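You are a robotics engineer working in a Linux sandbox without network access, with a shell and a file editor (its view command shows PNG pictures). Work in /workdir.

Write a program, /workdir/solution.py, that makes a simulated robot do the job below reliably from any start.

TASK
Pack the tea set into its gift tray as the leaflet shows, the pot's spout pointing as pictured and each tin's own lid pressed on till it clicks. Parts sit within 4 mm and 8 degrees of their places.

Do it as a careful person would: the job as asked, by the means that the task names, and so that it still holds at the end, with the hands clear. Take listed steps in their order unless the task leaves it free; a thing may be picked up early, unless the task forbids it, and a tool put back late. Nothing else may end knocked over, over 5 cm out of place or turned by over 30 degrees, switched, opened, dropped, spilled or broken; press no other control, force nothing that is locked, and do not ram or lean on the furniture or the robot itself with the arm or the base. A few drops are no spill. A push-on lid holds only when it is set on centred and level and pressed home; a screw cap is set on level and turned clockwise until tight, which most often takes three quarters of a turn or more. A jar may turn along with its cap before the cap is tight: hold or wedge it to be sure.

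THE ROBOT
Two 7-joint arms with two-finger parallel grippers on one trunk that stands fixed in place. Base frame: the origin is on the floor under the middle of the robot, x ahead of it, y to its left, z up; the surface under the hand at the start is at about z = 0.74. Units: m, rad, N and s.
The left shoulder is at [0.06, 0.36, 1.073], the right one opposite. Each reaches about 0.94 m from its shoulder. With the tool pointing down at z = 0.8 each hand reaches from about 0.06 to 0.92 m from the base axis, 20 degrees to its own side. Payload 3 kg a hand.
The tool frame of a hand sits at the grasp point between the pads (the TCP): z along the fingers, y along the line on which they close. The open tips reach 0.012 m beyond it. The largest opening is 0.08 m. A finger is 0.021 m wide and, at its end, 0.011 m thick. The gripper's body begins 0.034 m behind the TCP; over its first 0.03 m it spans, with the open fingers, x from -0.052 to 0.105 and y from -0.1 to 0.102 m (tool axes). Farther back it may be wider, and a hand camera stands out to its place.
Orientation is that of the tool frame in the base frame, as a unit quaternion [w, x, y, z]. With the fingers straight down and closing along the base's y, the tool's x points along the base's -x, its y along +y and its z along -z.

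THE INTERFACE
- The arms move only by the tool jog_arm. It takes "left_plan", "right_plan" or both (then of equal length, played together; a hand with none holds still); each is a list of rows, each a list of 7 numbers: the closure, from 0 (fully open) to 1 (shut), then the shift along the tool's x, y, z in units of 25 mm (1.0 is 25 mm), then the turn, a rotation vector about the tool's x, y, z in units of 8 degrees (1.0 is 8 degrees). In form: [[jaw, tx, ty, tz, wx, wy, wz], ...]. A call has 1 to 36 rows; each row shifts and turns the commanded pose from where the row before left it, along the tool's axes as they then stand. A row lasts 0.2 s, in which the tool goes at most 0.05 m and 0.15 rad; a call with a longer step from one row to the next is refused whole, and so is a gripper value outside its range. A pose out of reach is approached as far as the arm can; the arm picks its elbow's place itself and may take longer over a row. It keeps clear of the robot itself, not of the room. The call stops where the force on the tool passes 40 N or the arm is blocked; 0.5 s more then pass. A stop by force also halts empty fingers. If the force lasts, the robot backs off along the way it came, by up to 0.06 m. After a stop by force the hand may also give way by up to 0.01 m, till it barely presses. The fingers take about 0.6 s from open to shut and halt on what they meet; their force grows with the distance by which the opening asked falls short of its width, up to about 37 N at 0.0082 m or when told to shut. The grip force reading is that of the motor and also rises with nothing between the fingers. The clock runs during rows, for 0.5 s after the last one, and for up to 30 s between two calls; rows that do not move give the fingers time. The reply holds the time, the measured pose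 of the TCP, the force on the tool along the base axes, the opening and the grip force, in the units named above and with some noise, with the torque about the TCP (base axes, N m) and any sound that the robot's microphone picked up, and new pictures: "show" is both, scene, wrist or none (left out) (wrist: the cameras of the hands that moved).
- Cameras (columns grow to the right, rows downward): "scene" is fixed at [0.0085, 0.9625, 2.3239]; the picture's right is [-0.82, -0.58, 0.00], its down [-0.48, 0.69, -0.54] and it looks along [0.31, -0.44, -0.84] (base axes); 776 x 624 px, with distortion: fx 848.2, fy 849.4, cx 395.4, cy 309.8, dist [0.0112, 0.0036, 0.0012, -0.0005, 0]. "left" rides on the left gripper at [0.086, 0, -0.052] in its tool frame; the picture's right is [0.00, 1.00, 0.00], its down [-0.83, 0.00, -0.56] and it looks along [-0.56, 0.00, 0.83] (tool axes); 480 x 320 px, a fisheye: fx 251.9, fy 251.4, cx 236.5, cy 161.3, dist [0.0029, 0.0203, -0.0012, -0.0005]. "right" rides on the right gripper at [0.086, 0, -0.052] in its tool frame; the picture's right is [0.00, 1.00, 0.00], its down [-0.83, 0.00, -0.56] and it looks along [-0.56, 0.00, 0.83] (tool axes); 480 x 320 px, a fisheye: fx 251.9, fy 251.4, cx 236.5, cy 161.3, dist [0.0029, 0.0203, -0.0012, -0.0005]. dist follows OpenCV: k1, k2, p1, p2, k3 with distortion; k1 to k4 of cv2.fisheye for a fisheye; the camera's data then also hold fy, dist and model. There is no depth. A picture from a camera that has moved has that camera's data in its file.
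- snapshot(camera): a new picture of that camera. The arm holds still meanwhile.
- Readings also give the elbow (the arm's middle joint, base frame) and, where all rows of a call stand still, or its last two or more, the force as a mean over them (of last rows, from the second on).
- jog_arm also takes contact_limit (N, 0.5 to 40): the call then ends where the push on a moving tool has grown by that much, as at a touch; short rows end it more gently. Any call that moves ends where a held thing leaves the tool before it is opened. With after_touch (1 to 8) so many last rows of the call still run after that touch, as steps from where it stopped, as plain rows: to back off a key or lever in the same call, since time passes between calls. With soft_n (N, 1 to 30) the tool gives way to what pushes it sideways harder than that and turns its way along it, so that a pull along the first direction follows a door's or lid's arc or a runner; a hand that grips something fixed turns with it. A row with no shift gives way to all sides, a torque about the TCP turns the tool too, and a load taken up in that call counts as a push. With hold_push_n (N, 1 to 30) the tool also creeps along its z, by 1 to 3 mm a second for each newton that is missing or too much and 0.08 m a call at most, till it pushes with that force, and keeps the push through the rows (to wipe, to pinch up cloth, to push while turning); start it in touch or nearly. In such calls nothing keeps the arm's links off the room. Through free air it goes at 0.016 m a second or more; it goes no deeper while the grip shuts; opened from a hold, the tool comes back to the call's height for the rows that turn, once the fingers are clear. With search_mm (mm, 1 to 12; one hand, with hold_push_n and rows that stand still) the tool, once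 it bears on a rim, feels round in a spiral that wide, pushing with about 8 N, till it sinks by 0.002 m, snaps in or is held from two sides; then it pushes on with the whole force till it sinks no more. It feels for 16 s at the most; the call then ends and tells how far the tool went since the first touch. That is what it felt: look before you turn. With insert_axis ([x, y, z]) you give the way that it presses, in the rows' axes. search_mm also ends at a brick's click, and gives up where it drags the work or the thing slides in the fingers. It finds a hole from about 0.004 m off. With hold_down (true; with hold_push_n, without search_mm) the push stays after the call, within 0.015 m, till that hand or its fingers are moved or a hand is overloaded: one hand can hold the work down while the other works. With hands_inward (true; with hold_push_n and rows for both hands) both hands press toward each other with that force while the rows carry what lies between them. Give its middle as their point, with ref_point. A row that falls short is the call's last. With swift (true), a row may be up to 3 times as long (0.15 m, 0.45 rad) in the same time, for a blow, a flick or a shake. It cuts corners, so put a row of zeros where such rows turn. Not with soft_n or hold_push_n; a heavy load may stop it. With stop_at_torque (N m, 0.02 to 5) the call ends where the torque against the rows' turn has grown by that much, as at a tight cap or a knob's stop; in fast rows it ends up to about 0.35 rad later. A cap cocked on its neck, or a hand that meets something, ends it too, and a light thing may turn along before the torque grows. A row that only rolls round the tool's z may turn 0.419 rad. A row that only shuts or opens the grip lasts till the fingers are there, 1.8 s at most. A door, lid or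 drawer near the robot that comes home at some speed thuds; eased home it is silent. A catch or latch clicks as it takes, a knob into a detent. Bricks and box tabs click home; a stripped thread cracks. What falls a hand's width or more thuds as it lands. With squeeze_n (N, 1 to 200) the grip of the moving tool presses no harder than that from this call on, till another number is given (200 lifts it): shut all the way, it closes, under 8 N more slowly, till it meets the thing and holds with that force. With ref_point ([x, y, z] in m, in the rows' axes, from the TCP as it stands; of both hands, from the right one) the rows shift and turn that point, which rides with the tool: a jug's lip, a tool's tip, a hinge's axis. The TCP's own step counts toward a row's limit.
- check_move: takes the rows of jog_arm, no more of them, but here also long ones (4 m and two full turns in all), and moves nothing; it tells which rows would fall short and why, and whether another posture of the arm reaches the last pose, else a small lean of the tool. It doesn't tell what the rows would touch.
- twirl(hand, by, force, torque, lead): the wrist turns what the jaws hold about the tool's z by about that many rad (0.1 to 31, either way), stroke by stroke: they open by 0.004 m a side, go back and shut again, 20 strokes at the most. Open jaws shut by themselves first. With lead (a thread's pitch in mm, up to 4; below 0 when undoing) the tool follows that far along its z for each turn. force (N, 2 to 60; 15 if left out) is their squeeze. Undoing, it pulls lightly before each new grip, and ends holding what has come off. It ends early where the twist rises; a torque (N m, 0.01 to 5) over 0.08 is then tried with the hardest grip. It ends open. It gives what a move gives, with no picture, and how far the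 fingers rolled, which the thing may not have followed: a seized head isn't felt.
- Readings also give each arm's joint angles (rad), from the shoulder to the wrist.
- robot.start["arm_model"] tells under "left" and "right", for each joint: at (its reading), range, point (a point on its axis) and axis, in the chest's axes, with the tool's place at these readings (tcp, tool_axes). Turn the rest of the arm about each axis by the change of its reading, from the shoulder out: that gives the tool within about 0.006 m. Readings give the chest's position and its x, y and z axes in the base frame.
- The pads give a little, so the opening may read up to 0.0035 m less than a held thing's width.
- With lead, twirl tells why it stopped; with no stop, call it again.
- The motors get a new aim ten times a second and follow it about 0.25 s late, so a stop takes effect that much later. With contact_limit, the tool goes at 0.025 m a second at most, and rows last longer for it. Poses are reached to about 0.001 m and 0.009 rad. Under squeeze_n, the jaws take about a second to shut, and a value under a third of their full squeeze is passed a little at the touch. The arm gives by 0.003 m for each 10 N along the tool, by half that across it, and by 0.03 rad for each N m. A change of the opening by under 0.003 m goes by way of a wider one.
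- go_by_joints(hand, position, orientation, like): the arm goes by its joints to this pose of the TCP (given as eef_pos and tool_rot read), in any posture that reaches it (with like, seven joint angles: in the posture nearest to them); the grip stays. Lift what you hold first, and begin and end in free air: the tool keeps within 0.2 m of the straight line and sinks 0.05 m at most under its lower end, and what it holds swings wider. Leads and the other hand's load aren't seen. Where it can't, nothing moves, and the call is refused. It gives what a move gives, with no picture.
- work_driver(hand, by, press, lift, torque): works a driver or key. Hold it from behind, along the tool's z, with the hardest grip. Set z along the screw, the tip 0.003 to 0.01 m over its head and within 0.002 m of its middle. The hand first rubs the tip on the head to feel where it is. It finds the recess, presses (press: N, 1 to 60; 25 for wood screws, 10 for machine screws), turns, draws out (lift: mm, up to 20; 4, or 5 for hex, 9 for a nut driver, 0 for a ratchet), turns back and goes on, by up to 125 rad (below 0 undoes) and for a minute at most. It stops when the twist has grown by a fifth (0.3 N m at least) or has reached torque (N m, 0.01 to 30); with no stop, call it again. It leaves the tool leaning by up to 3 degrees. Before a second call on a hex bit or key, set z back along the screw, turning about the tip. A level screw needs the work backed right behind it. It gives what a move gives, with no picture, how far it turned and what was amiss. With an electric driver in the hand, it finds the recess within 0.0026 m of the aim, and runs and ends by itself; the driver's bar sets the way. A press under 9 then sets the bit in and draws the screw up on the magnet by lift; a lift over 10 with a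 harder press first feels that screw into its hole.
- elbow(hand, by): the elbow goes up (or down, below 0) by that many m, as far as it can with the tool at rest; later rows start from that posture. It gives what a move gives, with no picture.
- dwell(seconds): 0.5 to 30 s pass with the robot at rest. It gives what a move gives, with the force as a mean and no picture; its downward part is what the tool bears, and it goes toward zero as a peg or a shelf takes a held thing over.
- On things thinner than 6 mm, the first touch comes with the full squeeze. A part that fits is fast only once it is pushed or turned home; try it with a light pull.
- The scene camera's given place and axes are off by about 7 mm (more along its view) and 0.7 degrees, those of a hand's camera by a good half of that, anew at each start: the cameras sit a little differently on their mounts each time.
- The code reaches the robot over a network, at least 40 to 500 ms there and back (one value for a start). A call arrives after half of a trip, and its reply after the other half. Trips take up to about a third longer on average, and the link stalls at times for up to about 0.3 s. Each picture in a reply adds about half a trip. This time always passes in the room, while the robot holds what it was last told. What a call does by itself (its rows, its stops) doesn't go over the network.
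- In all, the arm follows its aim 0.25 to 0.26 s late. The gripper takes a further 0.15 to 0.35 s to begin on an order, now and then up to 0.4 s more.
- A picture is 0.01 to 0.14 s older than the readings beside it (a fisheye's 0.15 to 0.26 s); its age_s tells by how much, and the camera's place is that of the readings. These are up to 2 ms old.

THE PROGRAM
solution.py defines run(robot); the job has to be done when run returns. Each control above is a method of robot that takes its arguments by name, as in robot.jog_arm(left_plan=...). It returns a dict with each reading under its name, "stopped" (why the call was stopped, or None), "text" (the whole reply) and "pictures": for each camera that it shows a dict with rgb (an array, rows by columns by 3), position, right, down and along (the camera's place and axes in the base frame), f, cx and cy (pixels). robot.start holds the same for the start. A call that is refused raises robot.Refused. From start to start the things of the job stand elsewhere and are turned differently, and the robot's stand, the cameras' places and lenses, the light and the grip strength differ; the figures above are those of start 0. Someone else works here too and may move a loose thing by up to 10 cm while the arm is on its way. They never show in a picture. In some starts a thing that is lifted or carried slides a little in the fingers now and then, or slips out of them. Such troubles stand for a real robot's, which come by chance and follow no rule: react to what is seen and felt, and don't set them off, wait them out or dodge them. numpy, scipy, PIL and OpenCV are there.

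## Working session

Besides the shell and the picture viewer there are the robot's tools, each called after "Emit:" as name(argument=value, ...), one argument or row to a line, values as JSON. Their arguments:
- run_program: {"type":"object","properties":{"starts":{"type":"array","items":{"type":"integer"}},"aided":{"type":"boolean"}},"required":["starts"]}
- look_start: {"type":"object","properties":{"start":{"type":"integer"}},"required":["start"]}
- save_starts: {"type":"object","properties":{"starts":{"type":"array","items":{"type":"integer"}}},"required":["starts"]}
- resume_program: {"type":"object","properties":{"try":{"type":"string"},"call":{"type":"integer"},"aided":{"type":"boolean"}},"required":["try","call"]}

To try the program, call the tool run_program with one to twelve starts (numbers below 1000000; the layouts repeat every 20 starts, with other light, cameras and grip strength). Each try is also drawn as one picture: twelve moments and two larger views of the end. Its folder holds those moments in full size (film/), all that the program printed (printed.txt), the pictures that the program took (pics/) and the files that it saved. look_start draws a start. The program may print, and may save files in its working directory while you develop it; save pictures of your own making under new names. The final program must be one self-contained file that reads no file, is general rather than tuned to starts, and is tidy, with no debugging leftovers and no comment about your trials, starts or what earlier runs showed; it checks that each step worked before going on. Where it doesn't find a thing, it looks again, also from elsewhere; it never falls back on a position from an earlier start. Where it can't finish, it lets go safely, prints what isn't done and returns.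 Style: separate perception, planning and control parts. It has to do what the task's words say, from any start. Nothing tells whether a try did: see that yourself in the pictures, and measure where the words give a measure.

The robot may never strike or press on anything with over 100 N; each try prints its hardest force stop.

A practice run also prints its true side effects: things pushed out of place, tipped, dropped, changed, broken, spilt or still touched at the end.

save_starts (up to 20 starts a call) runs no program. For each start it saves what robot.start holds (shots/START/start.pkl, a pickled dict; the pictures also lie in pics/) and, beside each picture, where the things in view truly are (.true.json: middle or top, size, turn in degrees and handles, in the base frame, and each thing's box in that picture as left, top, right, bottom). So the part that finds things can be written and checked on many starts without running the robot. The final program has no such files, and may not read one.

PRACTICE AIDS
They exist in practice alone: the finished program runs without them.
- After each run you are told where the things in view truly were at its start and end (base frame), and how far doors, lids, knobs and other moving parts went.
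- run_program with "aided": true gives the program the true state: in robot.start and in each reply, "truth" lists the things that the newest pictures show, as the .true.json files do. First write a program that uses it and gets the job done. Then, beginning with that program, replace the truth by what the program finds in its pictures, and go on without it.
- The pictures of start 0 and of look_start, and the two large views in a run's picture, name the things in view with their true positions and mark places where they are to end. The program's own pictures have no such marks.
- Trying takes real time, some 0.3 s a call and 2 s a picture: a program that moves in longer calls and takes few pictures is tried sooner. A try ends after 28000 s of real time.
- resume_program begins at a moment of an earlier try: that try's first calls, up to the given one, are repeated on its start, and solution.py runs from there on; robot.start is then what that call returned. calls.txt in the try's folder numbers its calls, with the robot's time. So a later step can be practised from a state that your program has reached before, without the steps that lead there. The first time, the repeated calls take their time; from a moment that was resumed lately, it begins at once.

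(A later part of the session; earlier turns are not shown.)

```bash
cd /workdir && cat src/55_moves.py src/85_job.py
```

```text
# ======================================================================================
# Planning: moves
# ======================================================================================

MOST_LEAN, PRESSING_LEAN = 62, 25  # degrees of the fingers from straight down: at all, and to press a lid on
MOST_ROLL = 13  # degrees of the closing line from level
FINGER_GAP = 3 * MM  # the least by which each open finger stands off a part


@dataclass
class Move:
    """One hand takes a part and sets it down at the target pose."""
    part: Part
    hand: str
    held: np.ndarray  # the part's pose in the tool frame
    width: float
    gaps: tuple  # how far each finger stands off, when taking and when leaving
    target: np.ndarray
    final: bool  # whether the target is the part's place in the tray

    @property
    def snaps(self):
        """Whether the move is to end with the click of a lid."""
        return self.final and self.part.clicks


def slant_costs(ups, most_lean=MOST_LEAN):
    """For upward directions in tool axes: a cost for the hand's lean and its closing line's; infinite past bounds."""
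    lean = np.degrees(np.arccos(np.clip(-ups[..., 2], -1, 1)))
    roll = np.degrees(np.arcsin(np.clip(abs(ups[..., 1]), 0, 1)))
    return np.where((lean < most_lean) & (roll < MOST_ROLL), lean / 12 + roll / 3, np.inf)


def room_costs(room):
    return np.where(room > 0, np.interp(room, (2, 4, 6, 10), (3, 1.2, 0.5, 0)), np.inf)


def reach_costs(body, tools):
    """A cost that grows as a joint nears its limit, at the poses or on the way down to them."""
    spare = body.solve(np.r_[tools, pose_of(position=0.06 * UP) @ tools]).reshape(2, -1).min(0)
    return np.where(spare > 0.04, np.interp(spare, (0.04, 0.15, 0.4), (4, 1.5, 0)), np.inf)


def repeat_costs(tools, failed):
    """A cost for each likeness to a tool pose that has failed."""
    return sum(1.5 * np.exp(-((tools - pose)[:, :3] ** 2 @ (3, 3, 3, 1000)).sum(1)) for pose in failed)


def grasp_attitudes(shape, pose):
    """Tool axes, in the shape's frame, that close across its axis, and those that close along it."""
    tilted = tilt_of(pose) > 3
    level = heading_of(np.cross(UP, pose[2, :3])) % 10 if tilted else 0
    headings = (0, 180) if shape.long else np.arange(0, 360, 10) + level
    pitches = np.arange(-180, 180, 5) if tilted else (0, -10, 10, -20, 20, -30, 30, 45)
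    across = Rotation.from_euler("ZY", list(itertools.product(headings, pitches)), degrees=True).as_matrix() @ DOWN
    ends = list(itertools.product(headings, (-90, 90)))
    along = Rotation.from_euler("ZX", ends, degrees=True).as_matrix() @ DOWN
    return [rotations[np.isfinite(slant_costs(pose[2, :3] @ rotations))] for rotations in (across, along)]


def widest_passed(x, y, past, ups):
    """How far aside the points lie that the fingers pass on their way straight down, for each of some grasps.

    The points are in tool axes, with 'past' telling how far the tips end beyond them; 'ups' is the upright.
    """
    x_first, y_first = x + past * (ups[:, :1] / ups[:, 2:]), y + past * (ups[:, 1:2] / ups[:, 2:])
    passed = (past > 0) & (np.minimum(x, x_first) < 11.5 * MM) & (np.maximum(x, x_first) > -11.5 * MM)
    return (np.maximum(abs(y), abs(y_first)) * passed).max(1)


def grasps_of(shape, pose):
    """The grasps that suit a shape at that pose: tool poses in the shape's frame, their widths and their costs."""
    across, along = grasp_attitudes(shape, pose)
    kinds = [(across, *grip) for grip in shape.grips] + [(along, shape.height / 2, 5 * MM)] * shape.is_tin
    tools, widths, costs = [], [], []
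    for rank, (rotations, height, depth) in enumerate(kinds):
        x, y, z = np.moveaxis((shape.cloud - height * UP).astype(np.float32) @ rotations.astype(np.float32), -1, 0)
        past = 12.5 * MM - depth - z
        swept = (abs(x) < 11.5 * MM) & (past > 0)
        bearing = swept & (abs(x) < 6 * MM) & (abs(z) < 4 * MM)
        near, far = (y * swept).max(1), (-y * swept).max(1)
        good = ((np.maximum(near, far) < (abs(y) * bearing).max(1) + 1.5 * MM) & (abs(near - far) < 1.5 * MM)
                & (z.min(1) + depth > -31 * MM) & (near + far < OPENING - 4 * FINGER_GAP)
                & (widest_passed(x, y, past, pose[2, :3] @ rotations) < near + 5 * MM))
        tools += [pose_of(rotation, height * UP - depth * rotation[:, 2]) for rotation in rotations[good]]
        widths.append((near + far)[good])
        costs.append(rank + abs(rotations[good, 2, 0]))
    return np.reshape(tools, (-1, 4, 4)), np.concatenate(widths), np.concatenate(costs)


def stances_of(pose):
    """The rotations in which to set a part down, with their costs: upright, or at least more nearly so."""
    tilt = tilt_of(pose)
    axes = [unit(np.cross(UP, pose[2, :3]))] if 1 < tilt < 170 else radial(np.arange(0, 360, 60))
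    leans = [lean for lean in (12, 24, 60, 90, 105) if 35 < tilt - lean < 2 * MOST_LEAN - 10]
    return [(np.eye(3), 0)] + [(turn(axis, -lean), lean / 5) for axis in axes for lean in leans]


def distinct(poses):
    """The indices of the different poses, and for each pose its number among those."""
    keys = poses[:, :3].round(4).reshape(-1, 12) @ np.sqrt(np.arange(2, 14))
    return np.unique(keys.round(9), return_index=True, return_inverse=True)[1:]


class Planner:
    """Chooses the next move: straight into the tray if it can, else by way of a free spot on the board."""

    def __init__(self, scene, bodies):
        self.scene, self.bodies = scene, bodies
        self.hand = None  # the one that is out over the table
        self.carried = None  # the move whose part is in that hand
        self.failed = {hand: [] for hand in bodies}  # tool poses of moves that came to nothing

    def takes(self, part, terrain):
        """The grasps for which there is room and reach where the part lies, with their widths, costs and margins."""
        if self.carried:
            return [np.array([value]) for value in (inverse(self.carried.held), self.carried.width, 0, 2)]
        grasps, widths, costs = grasps_of(part.shape, part.pose)
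        sag = (part.cloud[:, 2] - self.scene.ground(part.cloud)).min()
        sag = 0 if self.scene.on_tray(part) else np.clip(sag, -3 * MM, 3 * MM)
        tools = shifted(part.pose, -sag * UP) @ grasps
        room = terrain.room(tools, widths + 2 * FINGER_GAP)
        costs = costs + slant_costs(tools[:, 2, :3]) + room_costs(room)
        usable = room > 0
        if usable.any():
            usable[usable] = np.any([np.isfinite(reach_costs(body, tools[usable])) for body in self.bodies.values()], 0)
        return [values[usable] for values in (grasps, widths, costs, room)]

    def best_move(self, part, targets, penalties, final):
        """The cheapest pairing of a grasp and a target for which there is room and reach at both ends."""
        terrain = Terrain(self.scene, self.scene.known(but=[part]))
        grasps, widths, costs, rooms = self.takes(part, terrain)
        if not len(grasps) or not len(targets):
            return None
        taking = part.pose @ grasps
        ups, which = np.unique(targets[:, 2, :3].round(6), axis=0, return_inverse=True)
        alike = targets[:, :3, :3].reshape(-1, 9) @ (taking[:, :3, :1] * grasps[:, None, :3, 0]).reshape(-1, 9).T
        slants = slant_costs(ups @ grasps[:, :3, :3], PRESSING_LEAN if final and part.clicks else MOST_LEAN)
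        pairs = (costs + slants.T)[which] + penalties[:, None] + 0.2 * (1 - alike)
        order = np.flatnonzero(np.isfinite(pairs))
        order = order[np.argsort(pairs.flat[order])[:30000]]
        for first in range(0, len(order), 3000):
            target, grasp = np.unravel_index(order[first:first + 3000], pairs.shape)
            leaving = targets[target] @ grasps[grasp]
            index, back = distinct(leaving)
            room = terrain.room(leaving[index], widths[grasp][index] + 2 * FINGER_GAP)[back]
            total = pairs[target, grasp] + room_costs(room)
            fitting = np.argsort(total)[:(room > 0).sum()]
            for group in np.split(fitting, [300]):
                hand, best = self.best_reach(taking[grasp[group]], leaving[group], total[group])
                if hand:
                    k = group[best]
                    gaps = [FINGER_GAP + (margin - 2) * MM / 2 for margin in (rooms[grasp[k]], room[k])]
                    held, width = inverse(grasps[grasp[k]]), widths[grasp[k]]
                    return Move(part, hand, held, width, gaps, targets[target[k]], final)
        return None

    def best_reach(self, taking, leaving, costs):
        """The hand and the index of the pair of tool poses that cost least with reach counted in, or Nones."""
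        best, least = (None, None), np.inf
        if len(costs):
            tools = np.r_[taking, leaving]
            index, back = distinct(tools)
            for hand in [self.hand] if self.carried else HANDS:
                extra = reach_costs(self.bodies[hand], tools[index]) + repeat_costs(tools[index], self.failed[hand])
                total = costs + extra[back].reshape(2, -1).sum(0) + 0.8 * (hand != self.hand)
                if total.min() < least:
                    best, least = (hand, total.argmin()), total.min()
        return best

    def into_tray(self, part):
        goal = self.scene.goal(part)
        if any(overlapping(Solid(part.shape, goal), other) for other in self.scene.known(but=[part, part.base])):
            return None
        targets = np.array([spun(goal, angle) for angle in range(0, 360, part.shape.period or 10)])
        return self.best_move(part, targets, np.zeros(len(targets)), final=True)

    def free_spots(self, part, shun):
        """Places on the board that have room, and that a hand which can pack the part reaches; with their costs."""
        scene, plan = self.scene, self.scene.plan
        heights = Terrain(scene, scene.known(but=[part])).heights[2]
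        level = abs(heights - scene.board_top) < MM
        inset, clear = (cv2.distanceTransform(mask.astype(np.uint8), cv2.DIST_L2, 3) * plan.cell
                        for mask in (level, heights < scene.board_top + MM))
        goal = scene.goal(part)[:3, 3]
        costs = 50 * np.clip(0.08 - clear, 0, None) + 3 * np.linalg.norm(plan.xy - goal[:2], axis=-1)
        costs[inset < np.hypot(*part.shape.cloud[:, :2].T).max() + 12 * MM] = np.inf
        for point in shun:
            costs += 60 * np.clip(0.12 - np.linalg.norm(plan.xy - point[:2], axis=-1), 0, None)
        packers = [body for body in self.bodies.values() if body.reaches(goal + 0.03 * UP)]
        spots = []
        while len(spots) < 20 and np.isfinite(costs.min()):
            cost, spot = costs.min(), np.r_[plan.xy.reshape(-1, 2)[costs.argmin()], scene.board_top]
            costs[np.linalg.norm(plan.xy - spot[:2], axis=-1) < 0.035] = np.inf
            if any(body.reaches(spot + 0.03 * UP) for body in packers):
                spots.append((spot, cost))
        return spots

    def onto_board(self, part, shun=()):
        """A move that leaves a part at a free spot: more nearly upright if it can, else as it lies."""
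        move = self.to_free_spot(part, stances_of(part.pose), shun)
        if move is None and tilt_of(part.pose) > 45:
            return self.to_free_spot(part, [(part.pose[:3, :3], 0)], [*shun, part.middle])
        return move

    def to_free_spot(self, part, stances, shun):
        wanted = heading_of(self.scene.goal(part)[:3, 0])
        spare = 4 * MM if self.carried else 0  # the fingers may reach past a part that has slid in them
        spots, targets, penalties = self.free_spots(part, shun), [], []
        for (stance, penalty), angle in itertools.product(stances, range(-180, 180, 20)):
            rotation = turn("z", wanted + angle) @ stance
            lowest = ((part.shape.cloud - part.shape.centre) @ rotation[2]).min()
            targets += [placed(part.shape, rotation, spot + (spare - lowest) * UP) for spot, _ in spots]
            penalties += [cost + penalty + abs(wrapped(angle, part.shape.period or 1)) / 90 for _, cost in spots]
        return self.best_move(part, np.array(targets), np.array(penalties), final=False)

    def hemmed_in_by(self, part):
        """A part beside the tray that could hardly be taken once this one is packed, if there is one."""
        packed = [other for other in self.scene.known(but=[part]) if not self.scene.astray(other)]
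        goal = self.scene.goal(part)
        for other in self.scene.around(goal[:3, 3], [part, *packed], 0.16):
            coming = Solid(part.shape, shifted(goal, 8 * MM * unit(other.middle - goal[:3, 3]) + 3 * MM * UP))
            before, after = Terrain(self.scene, packed), Terrain(self.scene, [*packed, coming])
            if not len(self.takes(other, after)[0]) and len(self.takes(other, before)[0]):
                return other
        return None

    def next_move(self, part):
        """The move that brings a part nearer to being packed, which may be to clear another out of its way."""
        goal = self.scene.goal(part)[:3, 3]
        later = self.hemmed_in_by(part)
        move = later and self.onto_board(later, shun=[goal, later.middle]) or self.into_tray(part)
        neighbours = [other for point in (goal, part.middle) for other in self.scene.around(point, but=[part])
                      if self.scene.astray(other)]
        neighbours.sort(key=lambda other: min(np.linalg.norm(other.middle - point) for point in (goal, part.middle)))
        if move is None and not any(self.scene.on_tray(other) for other in neighbours):
            move = self.onto_board(part, shun=[part.middle] if tilt_of(part.pose) < 10 else [])
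        for other in neighbours:
            move = move or self.onto_board(other, shun=[goal, part.middle])
        return move


# ======================================================================================
# Control: the job
# ======================================================================================

class Packer:
    """Packs the parts one by one, checking each step and starting it afresh where it failed."""

    SQUEEZE, LID_SQUEEZE, LID_PUSHES = 15, 30, (10, 20)  # N
    SEEKING = np.concatenate([np.zeros((2, 3)),  # the offsets at which a part is tried in its place, one after another
                              1.3 * MM * radial([180, 60, 300, 0, 120, 240]),
                              2.4 * MM * radial([150, 30, 270, 330, 90, 210])])
    MOST_TRIES, MOST_KNOCKS, ROUNDS = 16, 4, 4

    def __init__(self, robot):
        self.rig = Rig(robot)
        self.scout = Scout(self.rig)
        self.scene = self.planner = None
        self.tries = Counter()
        self.carried = None  # the move whose part is in the hand
        self.gripped = None  # that part's pose in the tool frame as the fingers closed
        self.doubted = set()  # parts that were hard to make out from right above
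        self.upset = None  # a place around which things may have been knocked

    def run(self):
        """Packs all that it can, checks the tray, and goes round again for whatever is amiss."""
        self.scene = self.scout.survey()
        self.planner = Planner(self.scene, {hand: arm.body for hand, arm in self.rig.arms.items()})
        for _ in range(self.ROUNDS):
            self.tries.clear()
            while part := self.next_part():
                self.tries[part] += 1
                if not self.attempt(self.advance, part):
                    self.clear_up()
                if sum(arm.knocks for arm in self.rig.arms.values()) > self.MOST_KNOCKS:
                    raise Setback("the arms keep running into something")
            if self.attempt(self.scout.check_tray) and all(part.packed for part in self.scene.parts):
                return

    def next_part(self):
        return next((part for part in self.scene.parts if not part.packed and self.tries[part] < self.MOST_TRIES
                     and (part.base is None or part.base.packed)), None)

    def attempt(self, action, *arguments):
        """Runs an action and backs off if it meets with a setback; tells whether it went well."""
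        try:
            action(*arguments)
        except Setback as setback:
            print(f"Setback: {setback}")
            self.back_off(setback)
            return False
        return True

    def empty_hand(self):
        for release in (self.set_aside, self.set_aside, self.set_aside, self.lower_and_release):
            if self.carried:
                self.attempt(release)

    def clear_up(self):
        """Empties the hand, and looks at what may have been knocked."""
        self.empty_hand()
        if self.upset is not None:
            place, self.upset = self.upset, None
            self.attempt(self.scout.look_around, place)

    def plan(self, choose, part):
        self.planner.hand, self.planner.carried = self.rig.arm.hand, self.carried
        return choose(part)

    def advance(self, part):
        """Looks closely at what is to be moved next for the sake of a part, and moves it."""
        if part.pose is None:
            self.tries[part] += 4
            self.scout.search_table()
        if part.pose is None:
            raise Setback(f"the {part.name} is nowhere to be seen")
        move, looked_at = self.plan(self.planner.next_move, part), {}
        while (subject := move.part if move else part) not in looked_at:
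            looked_at[subject] = self.scout.inspect(subject, move and move.hand)
            if subject is part and not part.clicks and self.scene.seated(part, part.pose):
                part.packed = True
                return
            move = self.plan(self.planner.next_move, part)
        if move is None:
            self.tries[part] += 2
            raise Setback(f"no hand can take the {part.name}")
        tools = [pose @ inverse(move.held) for pose in (move.part.pose, move.target)]
        try:
            self.take(move, looked_at[subject])
            self.deliver(move)
        except Setback as setback:
            self.planner.failed[move.hand] += [] if isinstance(setback, Slipped) else tools
            raise

    def take(self, move, views):
        """Hovers over the part, has a last look at it, goes down round it and grips it."""
        rig, part = self.rig, move.part
        arm, opening = rig.use(move.hand), move.width + 2 * move.gaps[0]
        arm.open_to(opening)
        grasp = part.pose @ inverse(move.held)
        top = part.cloud[:, 2].max() + 0.02 - grasp[2, 3]
        lift = UP * max(top, 0.028, rig.terrain().rise([grasp], opening, margin=6, clearance=6 * MM)[0])
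        onward = [grasp, *poses_of(rig.route(move.target @ inverse(move.held), move, start=grasp))]
        rig.approach(shifted(grasp, lift), onward=onward)
        self.confirm(part, arm.look(), views)
        grasp = part.pose @ inverse(move.held)
        arm.adjust(shifted(grasp, lift), tolerance=1.5 * MM)
        if arm.feel(grasp, arm.SLOW):
            if arm.pose[2, 3] - grasp[2, 3] > 3 * MM:
                raise Bumped(f"the fingers met something on their way down to the {part.name}")
            arm.rise(MM)
        tool = arm.pose
        arm.grip(self.LID_SQUEEZE if part.clicks else self.SQUEEZE)
        if not 0.7 * move.width - MM < arm.width < move.width + 3 * MM:
            arm.open_to(opening, wait=True)
            raise Bumped(f"the fingers did not close on the {part.name} as they should")
        move.held = shifted(move.held, (inverse(tool) @ grasp)[:3, 3] * (1, 0, 1))
        self.carried, self.gripped, arm.heard = move, move.held, ""
        self.scene.unpack(part)

    def confirm(self, part, view, earlier_views):
        """Makes sure that a part is still there, and measures it once more."""
        before, part.pose = part.pose, self.scene.remeasure(part, [view, *earlier_views]).pose
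        if self.scene.shows(view, part) < (0.12 if part in self.doubted else 0.25):
            self.doubted.add(part)
            raise Setback(f"the {part.name} may no longer be where it was")
        self.doubted.discard(part)
        if part.shape.period and angle_between(before[:3, 0], part.pose[:3, 0]) > 15:
            raise Setback(f"the {part.name} is turned otherwise than it seemed")

    def hover(self, move, clearance):
        """The tool's pose over the target at which the hand and the part are that far above everything."""
        tool = move.target @ inverse(move.held)
        load = apply(move.held, move.part.shape.cloud[:300])
        return shifted(tool, UP * self.rig.terrain([move.part]).rise([tool], move.width, load, 6, clearance)[0])

    def holding(self):
        return self.rig.arm.width > 0.4 * self.carried.width

    def check_hold(self):
        if not self.holding():
            raise Slipped(f"the {self.carried.part.name} has left the fingers")

    def sight(self, move):
        """Measures, in one picture, how the part sits in the fingers and where its place is."""
        scene, part = self.scene, move.part
        view = self.rig.arm.look()
        self.check_hold()
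        part.pose = view.tool @ self.gripped
        fit = scene.fit_held(part, view)
        if fit.score > 0.2:
            part.pose, move.held = fit.pose, inverse(view.tool) @ fit.pose
        elif move.final:
            raise Setback(f"the {part.name} cannot be made out in the fingers")
        if move.final:
            spin = inverse(scene.goal(part)) @ move.target
            if not scene.track_tray([view]):
                raise TrayMoved("the tray is not where it was")
            if part.base:
                fit = scene.refit_standing(part.base, [view], 2)
                if fit.score > 0.2:
                    part.base.pose = fit.pose
            move.target = scene.goal(part) @ spin

    def line_up(self, move):
        """Brings the part straight over its target, by sight."""
        arm = self.rig.arm
        for _ in range(3):
            self.sight(move)
            hover = self.hover(move, 12 * MM)
            miss = inverse(hover) @ arm.pose
            if np.linalg.norm((hover - arm.pose)[:2, 3]) < 4 * MM and tilt_of(miss) < 5:
                return
            arm.adjust(hover)

    def deliver(self, move):
        """Carries the part to its target, feels for its place there, and lets go."""
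        arm, part = self.rig.arm, move.part
        self.rig.approach(self.hover(move, 12 * MM), move)
        for offset in self.SEEKING if move.final else self.SEEKING[:1]:
            self.line_up(move)
            if self.lower(move, offset) and (not move.snaps or self.press_home()):
                return self.let_go(move)
            arm.follow(([self.hover(move, 12 * MM)], arm.CAREFUL))
        raise Setback(f"the {part.name} does not go down into its place")

    def lower(self, move, offset):
        """Lowers the part till it bears on something; tells whether that is at about the height of its target."""
        arm = self.rig.arm
        tool = move.target @ inverse(move.held)
        above, below = (4 * MM, 8 * MM) if move.final else (12 * MM, 20 * MM)
        arm.adjust(shifted(self.hover(move, 4 * MM), offset))
        touched = arm.feel(shifted(tool, offset - below * UP))
        self.check_hold()
        return arm.heard_click() or touched and arm.pose[2, 3] - tool[2, 3] < above

    def press_home(self):
        """Pushes the lid in the hand down onto its tin; tells whether it clicked."""
        arm = self.rig.arm
        for force in self.LID_PUSHES:
            arm.push(force)
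            if arm.heard_click():
                return True
        return False

    def let_go(self, move):
        """Opens the fingers a little, draws them straight up and sees whether the part sits as it should."""
        scene, arm, part = self.scene, self.rig.arm, move.part
        part.pose = arm.pose @ move.held
        arm.open_to(move.width + 2 * move.gaps[1], wait=True)
        self.carried = None
        if move.snaps:
            scene.join(part)
            part = part.base
        arm.rise(0.045, arm.GUARDED)
        if move.final:
            view = arm.look()
            scene.track_tray([view])
            fit = scene.remeasure(part, [view])
            part.packed = fit.score > 0.3 and scene.seated(part, fit.pose)
            part.pose = fit.pose if part.packed else part.pose

    def back_off(self, setback):
        """Takes the hand up from where a step failed, and notes what has to be looked at again."""
        arm = self.rig.arm
        if isinstance(setback, (Slipped, Bumped)):
            self.upset = arm.pose[:3, 3]
        with suppress(Setback):
            if self.carried and self.carried.snaps and arm.heard_click():
                self.let_go(self.carried)
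            elif arm.pose[2, 3] < self.scene.board_top + 0.12:
                arm.rise(0.04)
        with suppress(Setback):
            arm.settle(3)
        if self.carried and not self.holding():
            self.carried.part.pose, self.carried, self.upset = None, None, arm.pose[:3, 3]
        if isinstance(setback, TrayMoved):
            with suppress(Setback):
                self.scout.follow_tray()

    def set_aside(self):
        """Stands the part in the hand on a free spot of the board."""
        part = self.carried.part
        part.pose = self.rig.arm.pose @ self.carried.held
        move = self.plan(self.planner.onto_board, part)
        if move is None:
            return self.lower_and_release()
        self.carried = move
        try:
            self.deliver(move)
        except Setback:
            self.planner.failed[move.hand].append(move.target @ inverse(move.held))
            raise

    def lower_and_release(self):
        """The last resort: sets what the hand holds down right under it."""
        arm, move = self.rig.arm, self.carried
        arm.feel(shifted(arm.pose, UP * (self.scene.table_top - arm.pose[2, 3])), arm.SLOW)
        move.final, self.upset = False, arm.pose[:3, 3]
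        self.let_go(move)

    def finish(self):
        """Empties the hands, takes them away and prints what is not done."""
        self.empty_hand()
        for hand in list(self.rig.out):
            with suppress(Setback):
                self.rig.park(hand)
        undone = [part.name for part in (self.scene.parts if self.scene else leaflet_parts()) if not part.packed]
        print("Not packed: " + ", ".join(undone) if undone else "The tea set is packed.")


def run(robot):
    packer = Packer(robot)
    try:
        packer.run()
    except Setback as setback:
        print(f"Stopping: {setback}")
    finally:
        packer.finish()
```

```bash
cd /workdir && cat src/00_head.py src/20_shapes.py src/25_set.py src/52_room.py
```

```text
"""Packs the tea set into its gift tray in the order and the arrangement of the leaflet.

Perception  fits solid models of the tray and the parts to the pictures of the hand cameras.
Planning    picks a hand and a grasp that clear the surroundings at both ends of a move.
Control     carries the moves out and checks each of them by sight and by touch.

Lengths are in metres unless a name or a comment says mm. Poses are 4x4 matrices in the base frame.
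"""
import itertools
from collections import Counter
from contextlib import suppress
from dataclasses import dataclass, field
from functools import cached_property

import cv2
import numpy as np
from scipy import ndimage
from scipy.linalg import block_diag
from scipy.spatial import ConvexHull
from scipy.spatial.transform import Rotation

MM = 1e-3
UP = np.array([0.0, 0.0, 1.0])
HANDS = ("left", "right")


# ======================================================================================
# Geometry
# ======================================================================================

def unit(v):
    return v / (np.linalg.norm(v, axis=-1, keepdims=True) + 1e-12)


def turn(axis, degrees):
    """Rotation matrix about 'x', 'y', 'z' or a unit vector."""
    if isinstance(axis, str):
        axis = np.eye(3)["xyz".index(axis)]
    return Rotation.from_rotvec(np.radians(degrees) * np.asarray(axis)).as_matrix()


def pose_of(rotation=np.eye(3), position=(0, 0, 0)):
    pose = np.eye(4)
    pose[:3, :3], pose[:3, 3] = rotation, position
    return pose


def inverse(pose):
    return pose_of(pose[:3, :3].T, -pose[:3, :3].T @ pose[:3, 3])


def apply(pose, points):
    return points @ pose[:3, :3].T + pose[:3, 3]


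def shifted(pose, by):
    return pose_of(pose[:3, :3], pose[:3, 3] + by)


def nudged(pose, step, pivot):
    """The pose shifted by step[:3] and turned by the rotation vector step[3:] about the pivot."""
    rotation = Rotation.from_rotvec(step[3:]).as_matrix()
    return pose_of(rotation @ pose[:3, :3], pivot + step[:3] + rotation @ (pose[:3, 3] - pivot))


def angle_between(a, b):
    return np.degrees(np.arccos(np.clip(unit(a) @ unit(b), -1, 1)))


def tilt_of(pose):
    return angle_between(pose[:3, 2], UP)


def heading_of(vector):
    return np.degrees(np.arctan2(vector[..., 1], vector[..., 0]))


def wrapped(degrees, period=360.0):
    return (degrees + period / 2) % period - period / 2


def swing(a, b):
    """The smallest rotation that takes direction a to direction b."""
    axis = np.cross(a, b)
    if np.linalg.norm(axis) < 1e-9:
        axis = np.cross(a, [0.6, 0.8, 0.0])
    return turn(unit(axis), angle_between(a, b))


# ======================================================================================
# Perception: solid models
# ======================================================================================

@dataclass
class Patch:
    """A grid of surface points (mm) with their outward normals and their materials."""
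    points: np.ndarray
    normals: np.ndarray
    materials: np.ndarray

    def __post_init__(self):
        self.materials = np.broadcast_to(self.materials, self.points.shape[:2]).astype(object)


@dataclass
class Seam:
    """Points (mm) where a face or its material ends, the normals there, and the directions out of the face."""
    points: np.ndarray
    normals: np.ndarray
    across: np.ndarray
    material: str


def resampled(outline, spacing=2.0, sharp=40.0):
    """Points along a 2D outline, its normals to the right, and the number of each point's segment.

    Normals blend across gentle bends; a sharp corner is listed once for each of its sides.
    """
    outline = np.asarray(outline, float)
    steps = np.diff(outline, axis=0)
    flat = unit(steps) @ [[0, -1], [1, 0]]
    points, normals, segments = [], [], []
    for i, step in enumerate(steps):
        ends = [unit(flat[i] + flat[j]) if 0 <= j < len(flat) and angle_between(flat[i], flat[j]) < sharp
                else flat[i] for j in (i - 1, i + 1)]
        for t in np.linspace(0, 1, 1 + int(np.ceil(np.linalg.norm(step) / spacing))):
            point, normal = outline[i] + t * step, unit((1 - t) * ends[0] + t * ends[1])
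            if t > 0 or not normals or not np.allclose(normal, normals[-1]):
                points.append(point)
                normals.append(normal)
                segments.append(i)
    return np.array(points), np.array(normals), segments


def lathe(*sections, sides=48):
    """A body of revolution from (material, [(radius, height), ...]) sections that join end to end."""
    outline = [point for _, points in sections for point in points]
    materials = [material for material, points in sections for _ in points][1:]
    points, normals, segments = resampled(outline)
    angles = np.linspace(0, 2 * np.pi, sides + 1)

    def spun(rz):
        return np.stack(np.broadcast_arrays(rz[:, :1] * np.cos(angles), rz[:, :1] * np.sin(angles), rz[:, 1:]), -1)
    return Patch(spun(points), spun(normals), [[materials[i]] for i in segments])


def tube(material, path, heading=0.0):
    """A round limb along (reach, height, radius) points in the upright plane of that heading."""
    path = np.asarray(path, float)
    run = np.r_[0, np.cumsum(np.linalg.norm(np.diff(path[:, :2], axis=0), axis=1))]
    stops = np.linspace(0, run[-1], 2 + int(run[-1] / 1.5))
    reach, height, radius = (np.interp(stops, run, column) for column in path.T)
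    spine = np.stack([reach, 0 * reach, height], -1)
    along = unit(np.gradient(spine, axis=0))
    angles = np.linspace(0, 2 * np.pi, 13)[:, None]
    normals = np.cos(angles) * [0, 1, 0] + np.sin(angles) * np.cross(along, [0, 1, 0])[:, None]
    points = spine[:, None] + radius[:, None, None] * normals
    points = np.concatenate([points, points[-1:], spine[-1] + 0 * points[-1:]])
    normals = np.concatenate([normals, along[-1] + 0 * normals[:2]])
    return Patch(points @ turn("z", heading).T, normals @ turn("z", heading).T, material)


def channel(material, outline, length):
    """A bar along x with that (y, z) cross-section."""
    section, across, _ = resampled(outline, spacing=3.0)
    xs = length / 2 * np.r_[-1, np.linspace(-1, 1, 28), 1]
    points = np.stack(np.broadcast_arrays(xs, section[:, :1], section[:, 1:]), -1)
    normals = np.stack(np.broadcast_arrays(0 * xs, across[:, :1], across[:, 1:]), -1)
    normals[:, 0], normals[:, -1] = (-1, 0, 0), (1, 0, 0)
    return Patch(points, normals, material)


def with_lip(patch, start, stretch, width):
    """The vessel with a pouring lip drawn out towards -x above the height 'start'."""
    x, y, z = np.moveaxis(patch.points, -1, 0)
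    share = np.clip((z - start) / (z.max() - start), 0, 1) ** 2 * np.exp(-(np.degrees(np.arctan2(y, -x)) / width) ** 2)
    points = patch.points * (1 + share[..., None] * [stretch, stretch, 0])
    around = unit(np.gradient(points, axis=1))
    normals = unit(patch.normals - around * (patch.normals * around).sum(-1, keepdims=True))
    return Patch(points, normals, patch.materials)


class Shape:
    """A part's surface, in a frame with the origin under its foot and z along its axis.

    'grips' lists where the pads may bear, the best first: the height, and how far beyond the TCP that lies (mm).
    'period' is the turn about z after which it looks the same again, or None if it is round.
    'is_tin' tells that it bears labels, and that it may also be gripped by its two ends.
    'trim' lists patches that show in pictures but are too slight to stop the pads.
    """

    def __init__(self, patches, grips, period=None, seams=(), is_tin=False, trim=()):
        self.grips, self.period, self.seams, self.is_tin = np.array(grips) * MM, period, seams, is_tin
        firm, patches = sum(p.materials.size for p in patches), [*patches, *trim]
        self.points = np.concatenate([p.points.reshape(-1, 3) for p in patches]) * MM
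        self.normals = np.concatenate([p.normals.reshape(-1, 3) for p in patches])
        self.materials = np.array([MATERIAL_INDEX[name] for p in patches for name in p.materials.ravel()])
        self.height = self.points[:, 2].max()
        self.centre = UP * self.height / 2
        self.reach = np.linalg.norm(self.points - self.centre, axis=1).max()
        self.long = self.reach > 3 * self.height
        self.shows_spin = period is not None and not is_tin  # in its contour
        self.links = self._links(patches)
        self._fill(patches)
        cells = np.round(self.points / (3 * MM) + self.normals * 0.3).astype(int)
        self.sparse = np.unique(cells[:firm], axis=0, return_index=True)[1]
        self.sparse = self.sparse[np.argsort(self.sparse * 0.618034 % 1)]
        self.cloud = self.points[self.sparse]
        self.hull = np.unique(ConvexHull(self.cloud[:300]).equations.round(5), axis=0)

    @staticmethod
    def _links(patches):
        """Index pairs of neighbouring grid points."""
        links, first = [], 0
        for patch in patches:
            rows, columns = patch.points.shape[:2]
            index = first + np.arange(rows * columns).reshape(rows, columns)
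            links += [np.c_[index[:-1].ravel(), index[1:].ravel()], np.c_[index[:, :-1].ravel(), index[:, 1:].ravel()]]
            first += index.size
        return np.concatenate(links).T

    def _fill(self, patches):
        """Marks the 1 mm cells that the surface runs through."""
        self.corner = np.floor(self.points.min(0) / MM) - 2
        self.cells = np.zeros((np.ceil(self.points.max(0) / MM) - self.corner + 3).astype(int), bool)
        for patch in patches:
            fine = cv2.resize(patch.points, None, fx=7, fy=5, interpolation=cv2.INTER_LINEAR)
            self.cells[tuple(np.round(fine.reshape(-1, 3) - self.corner).astype(int).T)] = True

    def blocks(self, points, eye):
        """Whether the surface lies between each point and the eye (all in the shape's frame)."""
        rays = unit(eye - points)
        nearest = ((self.centre - points) * rays).sum(1)
        first = np.maximum(nearest - self.reach, 0)
        steps = np.arange(0, 2 * self.reach / MM, 1.2, dtype=np.float32)
        start = ((points + rays * first[:, None]) / MM - self.corner + 0.5).astype(np.float32)
        index = 0
        for axis, size in enumerate(self.cells.shape):
            along = start[:, axis, None] + rays[:, axis, None].astype(np.float32) * steps
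            index = index * size + np.clip(along.astype(np.int32), 0, size - 1)
        return self.cells.ravel()[index].any(1)

    def outline(self, eye):
        """The visible contour: its points, their outward directions across the line of sight, and materials."""
        facing = (self.normals * (eye - self.points)).sum(1)
        front = facing > 0
        a, b = self.links[:, front[self.links[0]] != front[self.links[1]]]
        t = (facing[a] / (facing[a] - facing[b]))[:, None]
        points = self.points[a] * (1 - t) + self.points[b] * t
        directions = unit(self.normals[a] * (1 - t) + self.normals[b] * t)
        materials, normals = self.materials[np.where(front[a], a, b)], directions
        for seam in self.seams:
            sight = unit(eye - seam.points * MM)
            seen = (sight * seam.normals).sum(1) > 0.25
            points = np.r_[points, seam.points[seen] * MM]
            directions = np.r_[directions, unit(np.cross(sight, np.cross(seam.across, seam.normals)))[seen]]
            normals = np.r_[normals, seam.normals[seen]]
            materials = np.r_[materials, np.full(seen.sum(), MATERIAL_INDEX[seam.material])]
        seen = ~self.blocks(points + 1.3 * MM * normals, eye)
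        return points[seen], directions[seen], materials[seen]

    def face(self, eye, count=200):
        """A sample of the visible surface points and their materials."""
        index = self.sparse[(self.normals[self.sparse] * unit(eye - self.cloud)).sum(1) > 0.3][:count]
        index = index[~self.blocks(self.points[index] + 1.3 * MM * self.normals[index], eye)]
        return self.points[index], self.materials[index]


def radial(degrees):
    angles = np.radians(degrees)
    return np.stack([np.cos(angles), np.sin(angles), 0 * angles], -1)


TIN_RADIUS, NECK_RADIUS = 18.6, 17.0  # mm
LABEL_SPAN = 41  # degrees to either side of the tin's y axis


def tin_shape(colour, closed=False):
    """A coloured can with a bare neck and two opposite labels, which have the colour of the neck."""
    neck = [(colour, [(NECK_RADIUS, 35.6)]), ("steel", [(NECK_RADIUS, 43.6), (16.4, 44.6), (0, 44.6)])]
    lid = [(colour, [(TIN_RADIUS, 36), (18.7, 49.2), (17.7, 50.1), (0, 50.2)])]
    body = lathe((colour, [(0, 0), (17.9, 0), (TIN_RADIUS, 0.7), (TIN_RADIUS, 35.4)]), *(lid if closed else neck))
    x, y, z = np.moveaxis(body.points, -1, 0)
    body.materials[(abs(y) > abs(x) * 1.1) & (z > 13) & (z < 32)] = "steel"
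    ring = radial(np.arange(0, 360, 5))
    sides = np.repeat(radial(np.array([90, 90, 270, 270]) + LABEL_SPAN * np.array([-1, 1, -1, 1])), 7, axis=0)
    away = np.cross(UP, sides) * np.repeat([-1, 1, -1, 1], 7)[:, None]
    seams = [Seam(TIN_RADIUS * sides + np.tile(np.linspace(15, 30, 7), 4)[:, None] * UP, sides, away, "steel")]
    if not closed:
        seams.append(Seam(NECK_RADIUS * ring + 35.6 * UP, ring + UP, np.tile(UP, (len(ring), 1)), colour))
    return Shape([body], grips=[(28, 5), (31, 0), (28, 8), (14, 7)], period=180, seams=seams, is_tin=True)


def tin_lid_shape(colour):
    body = lathe((colour, [(0, 12.5), (17.3, 12.5), (17.3, 0), (18.5, 0), (18.7, 13), (17.7, 13.9), (0, 14)]))
    return Shape([body], grips=[(8, 7), (9, 9), (5, 8), (3, 9)])


def cup_shape(colour):
    outside = [(0, 0), (11.3, 0), (12.4, 3), (15.8, 7), (19.1, 13.2), (20.4, 17.5), (22, 26.5), (23.5, 31.6)]
    inside = [(23.5, 33), (20.9, 33.6), (20.1, 31.9), (18.2, 22.4), (16.7, 13.2), (11.1, 6.1), (0, 4.6)]
    return Shape([lathe((colour, outside + inside))], grips=[(30, 1), (27, 5), (22, 6)])


def pot_shape():
    outside = [(0, 0), (16.6, 0), (21.2, 5.1), (25.3, 12.1), (27.6, 20.2), (26.9, 29.3), (23.4, 37.1), (17.1, 42.9)]
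    body = lathe(("clay", [*outside, (15.6, 42.9)]), ("hollow", [(15.6, 40.5), (25.3, 24.3), (14.2, 3), (0, 3)]))
    spout = tube("clay", [(27.3, 20.4, 4.9), (37.2, 26.7, 4.5), (41.1, 34.4, 3.7), (47, 40.9, 2.9)], 180)
    handle = tube("clay", [(25.3, 34.9, 2.5), (35.4, 34.8, 2.5), (43.1, 32.4, 2.5), (45.1, 26.8, 2.5), (42, 22.2, 2.5),
                           (35.4, 19.3, 2.5), (27.3, 17.7, 2.5)])
    return Shape([body, spout, handle], grips=[(24, 4)], period=360)


def pot_lid_shape():
    body = lathe(("clay", [(0, 0), (12.4, 0), (13.4, 1), (13.4, 7.1), (19.2, 7.1), (19.3, 8.8), (13, 11.3), (5.2, 13.8),
                           (5.3, 17.3), (5.8, 22.8), (3.7, 23.9), (0, 25.2)]))
    return Shape([body], grips=[(19, 9), (21, 9), (8, 8)])


def jug_shape():
    outside = [(0, 0), (16.3, 0), (18.9, 5.1), (21.8, 13.2), (23.2, 23.3), (21.7, 33.4), (20.2, 42.5), (21.4, 51.3)]
    inside = [(20.8, 52.3), (18.9, 52.3), (18.3, 51.3), (18, 44.5), (20.3, 22.3), (13.2, 4), (0, 3)]
    body = with_lip(lathe(("cream", outside + inside), sides=72), start=42.5, stretch=0.205, width=17)
    return Shape([body], grips=[(26, 5), (32, 4)], period=360)


def tortoise_shape():
    plinth = [(0, 0), (18.5, 0), (18.5, 13.8), (9.2, 13.8)]
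    body = lathe(("brown", [*plinth, (9.2, 17.7), (13.9, 17.7), (13.7, 21), (11.1, 26), (7.3, 30), (0, 32)]))
    head = tube("brown", [(11.2, 19.3, 4.8), (18.2, 24.5, 2.8)], -90)
    legs = [tube("brown", [(10.2, 19.3, 3.1), (15.5, 14.7, 3.1)], heading) for heading in range(45, 360, 90)]
    ring = radial(np.arange(0, 360, 7.5))
    brink = Seam(18.5 * ring + 13.8 * UP, ring, np.tile(UP, (len(ring), 1)), "brown")
    return Shape([body, head], grips=[(20.5, 8), (21, 9), (8, 8)], period=360, seams=[brink], trim=legs)


def scoop_shape():
    half = [(4.3, 0), (9.9, 3.7), (12.1, 8.4), (13, 13.2), (10.2, 13.2), (9.4, 8.4), (7.6, 4.7), (3, 2.6)]
    body = channel("bamboo", [(0, 0), *half, *[(-y, z) for y, z in reversed(half)], (0, 0)], 109)
    return Shape([body], grips=[(12, 7.4), (6, 8)], period=180)


# ======================================================================================
# Planning: room for the hand
# ======================================================================================

def skin(boxes, spacing):
    """Points all over the surfaces of boxes."""
    points = []
    for low, high in boxes:
        axes = [np.linspace(a, b, 1 + int(np.ceil((b - a) / spacing))) for a, b in zip(low, high)]
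        grid = np.stack(np.meshgrid(*axes), -1).reshape(-1, 3)
        points.append(grid[(np.isclose(grid, low) | np.isclose(grid, high)).any(1)])
    return np.concatenate(points).astype(np.float32)


PALM_SKIN = np.r_[skin(PALM_BOXES[[0, 3, 4]], 12 * MM), skin(PALM_BOXES[1:3], 18 * MM)]
FINGER_SKIN = skin(finger_boxes(0), 5.5 * MM)
FINGER_SIDES = np.repeat([1, -1], len(FINGER_SKIN) // 2)[:, None] * np.float32([0, 0.5, 0])


def hand_points(tools, openings):
    """Points on the fingers and on the rest of the hand, for each of a number of tool poses."""
    tools = np.asarray(tools, np.float32)
    fingers = FINGER_SKIN + np.float32(openings).reshape(-1, 1, 1) * FINGER_SIDES
    return [points @ tools[:, :3, :3].transpose(0, 2, 1) + tools[:, None, :3, 3] for points in (fingers, PALM_SKIN)]


class Terrain:
    """The heights of the ground and of all that stands on it, widened by each of a few margins."""

    MARGINS = (2, 4, 6, 10, 20)  # mm

    def __init__(self, scene, solids):
        self.plan = scene.plan
        heights = (scene.ground(self.plan.xy) + scene.clutter()).astype(np.float32)
        for solid in solids:
            points = apply(solid.pose, solid.shape.points)
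            np.maximum.at(heights, self.plan.index(points), points[:, 2])
        self.heights = {}
        for margin in self.MARGINS:
            size = 1 + 2 * round(margin * MM / self.plan.cell)
            self.heights[margin] = cv2.dilate(heights, cv2.getStructuringElement(cv2.MORPH_ELLIPSE, (size, size)))

    def headroom(self, points, margin):
        """The least height of each set of points over whatever lies within the margin of them."""
        return (points[..., 2] - self.heights[margin][self.plan.index(points)]).min(-1)

    def room(self, tools, openings):
        """For each tool pose, the widest margin (mm) that the fingers keep to their sides; 0 if the hand touches."""
        room = np.zeros(len(tools))
        for first in range(0, len(tools), 500):
            batch = slice(first, first + 500)
            fingers, palm = hand_points(tools[batch], openings[batch])
            for margin, palm_margin in ((2, 4), (4, 6), (6, 6), (10, 6)):
                clear = (self.headroom(fingers, margin) > MM) & (self.headroom(palm, palm_margin) > 3 * MM)
                room[batch][clear] = margin
        return room

    def rise(self, tools, opening, load=None, margin=20, clearance=12 * MM):
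        """How far each tool pose must rise for the hand, and the points that it holds, to pass over everything."""
        points = hand_points(tools, opening)
        if load is not None:
            points.append(np.array([apply(tool, load) for tool in tools]))
        return clearance - np.min([self.headroom(group, margin) for group in points], axis=0)

    def route(self, body, start, goal, opening, load=None):
        """The legs of a way from start to goal: straight up, across above everything, and straight down."""
        way = np.array([start, *body.glide(start, goal, fine=True)])
        cruise = (way[:, 2, 3] + self.rise(way, opening, load)).max()
        first, last = (shifted(pose, UP * max(cruise - pose[2, 3], 0)) for pose in (start, goal))
        return [first], body.glide(first, last), [goal]
```

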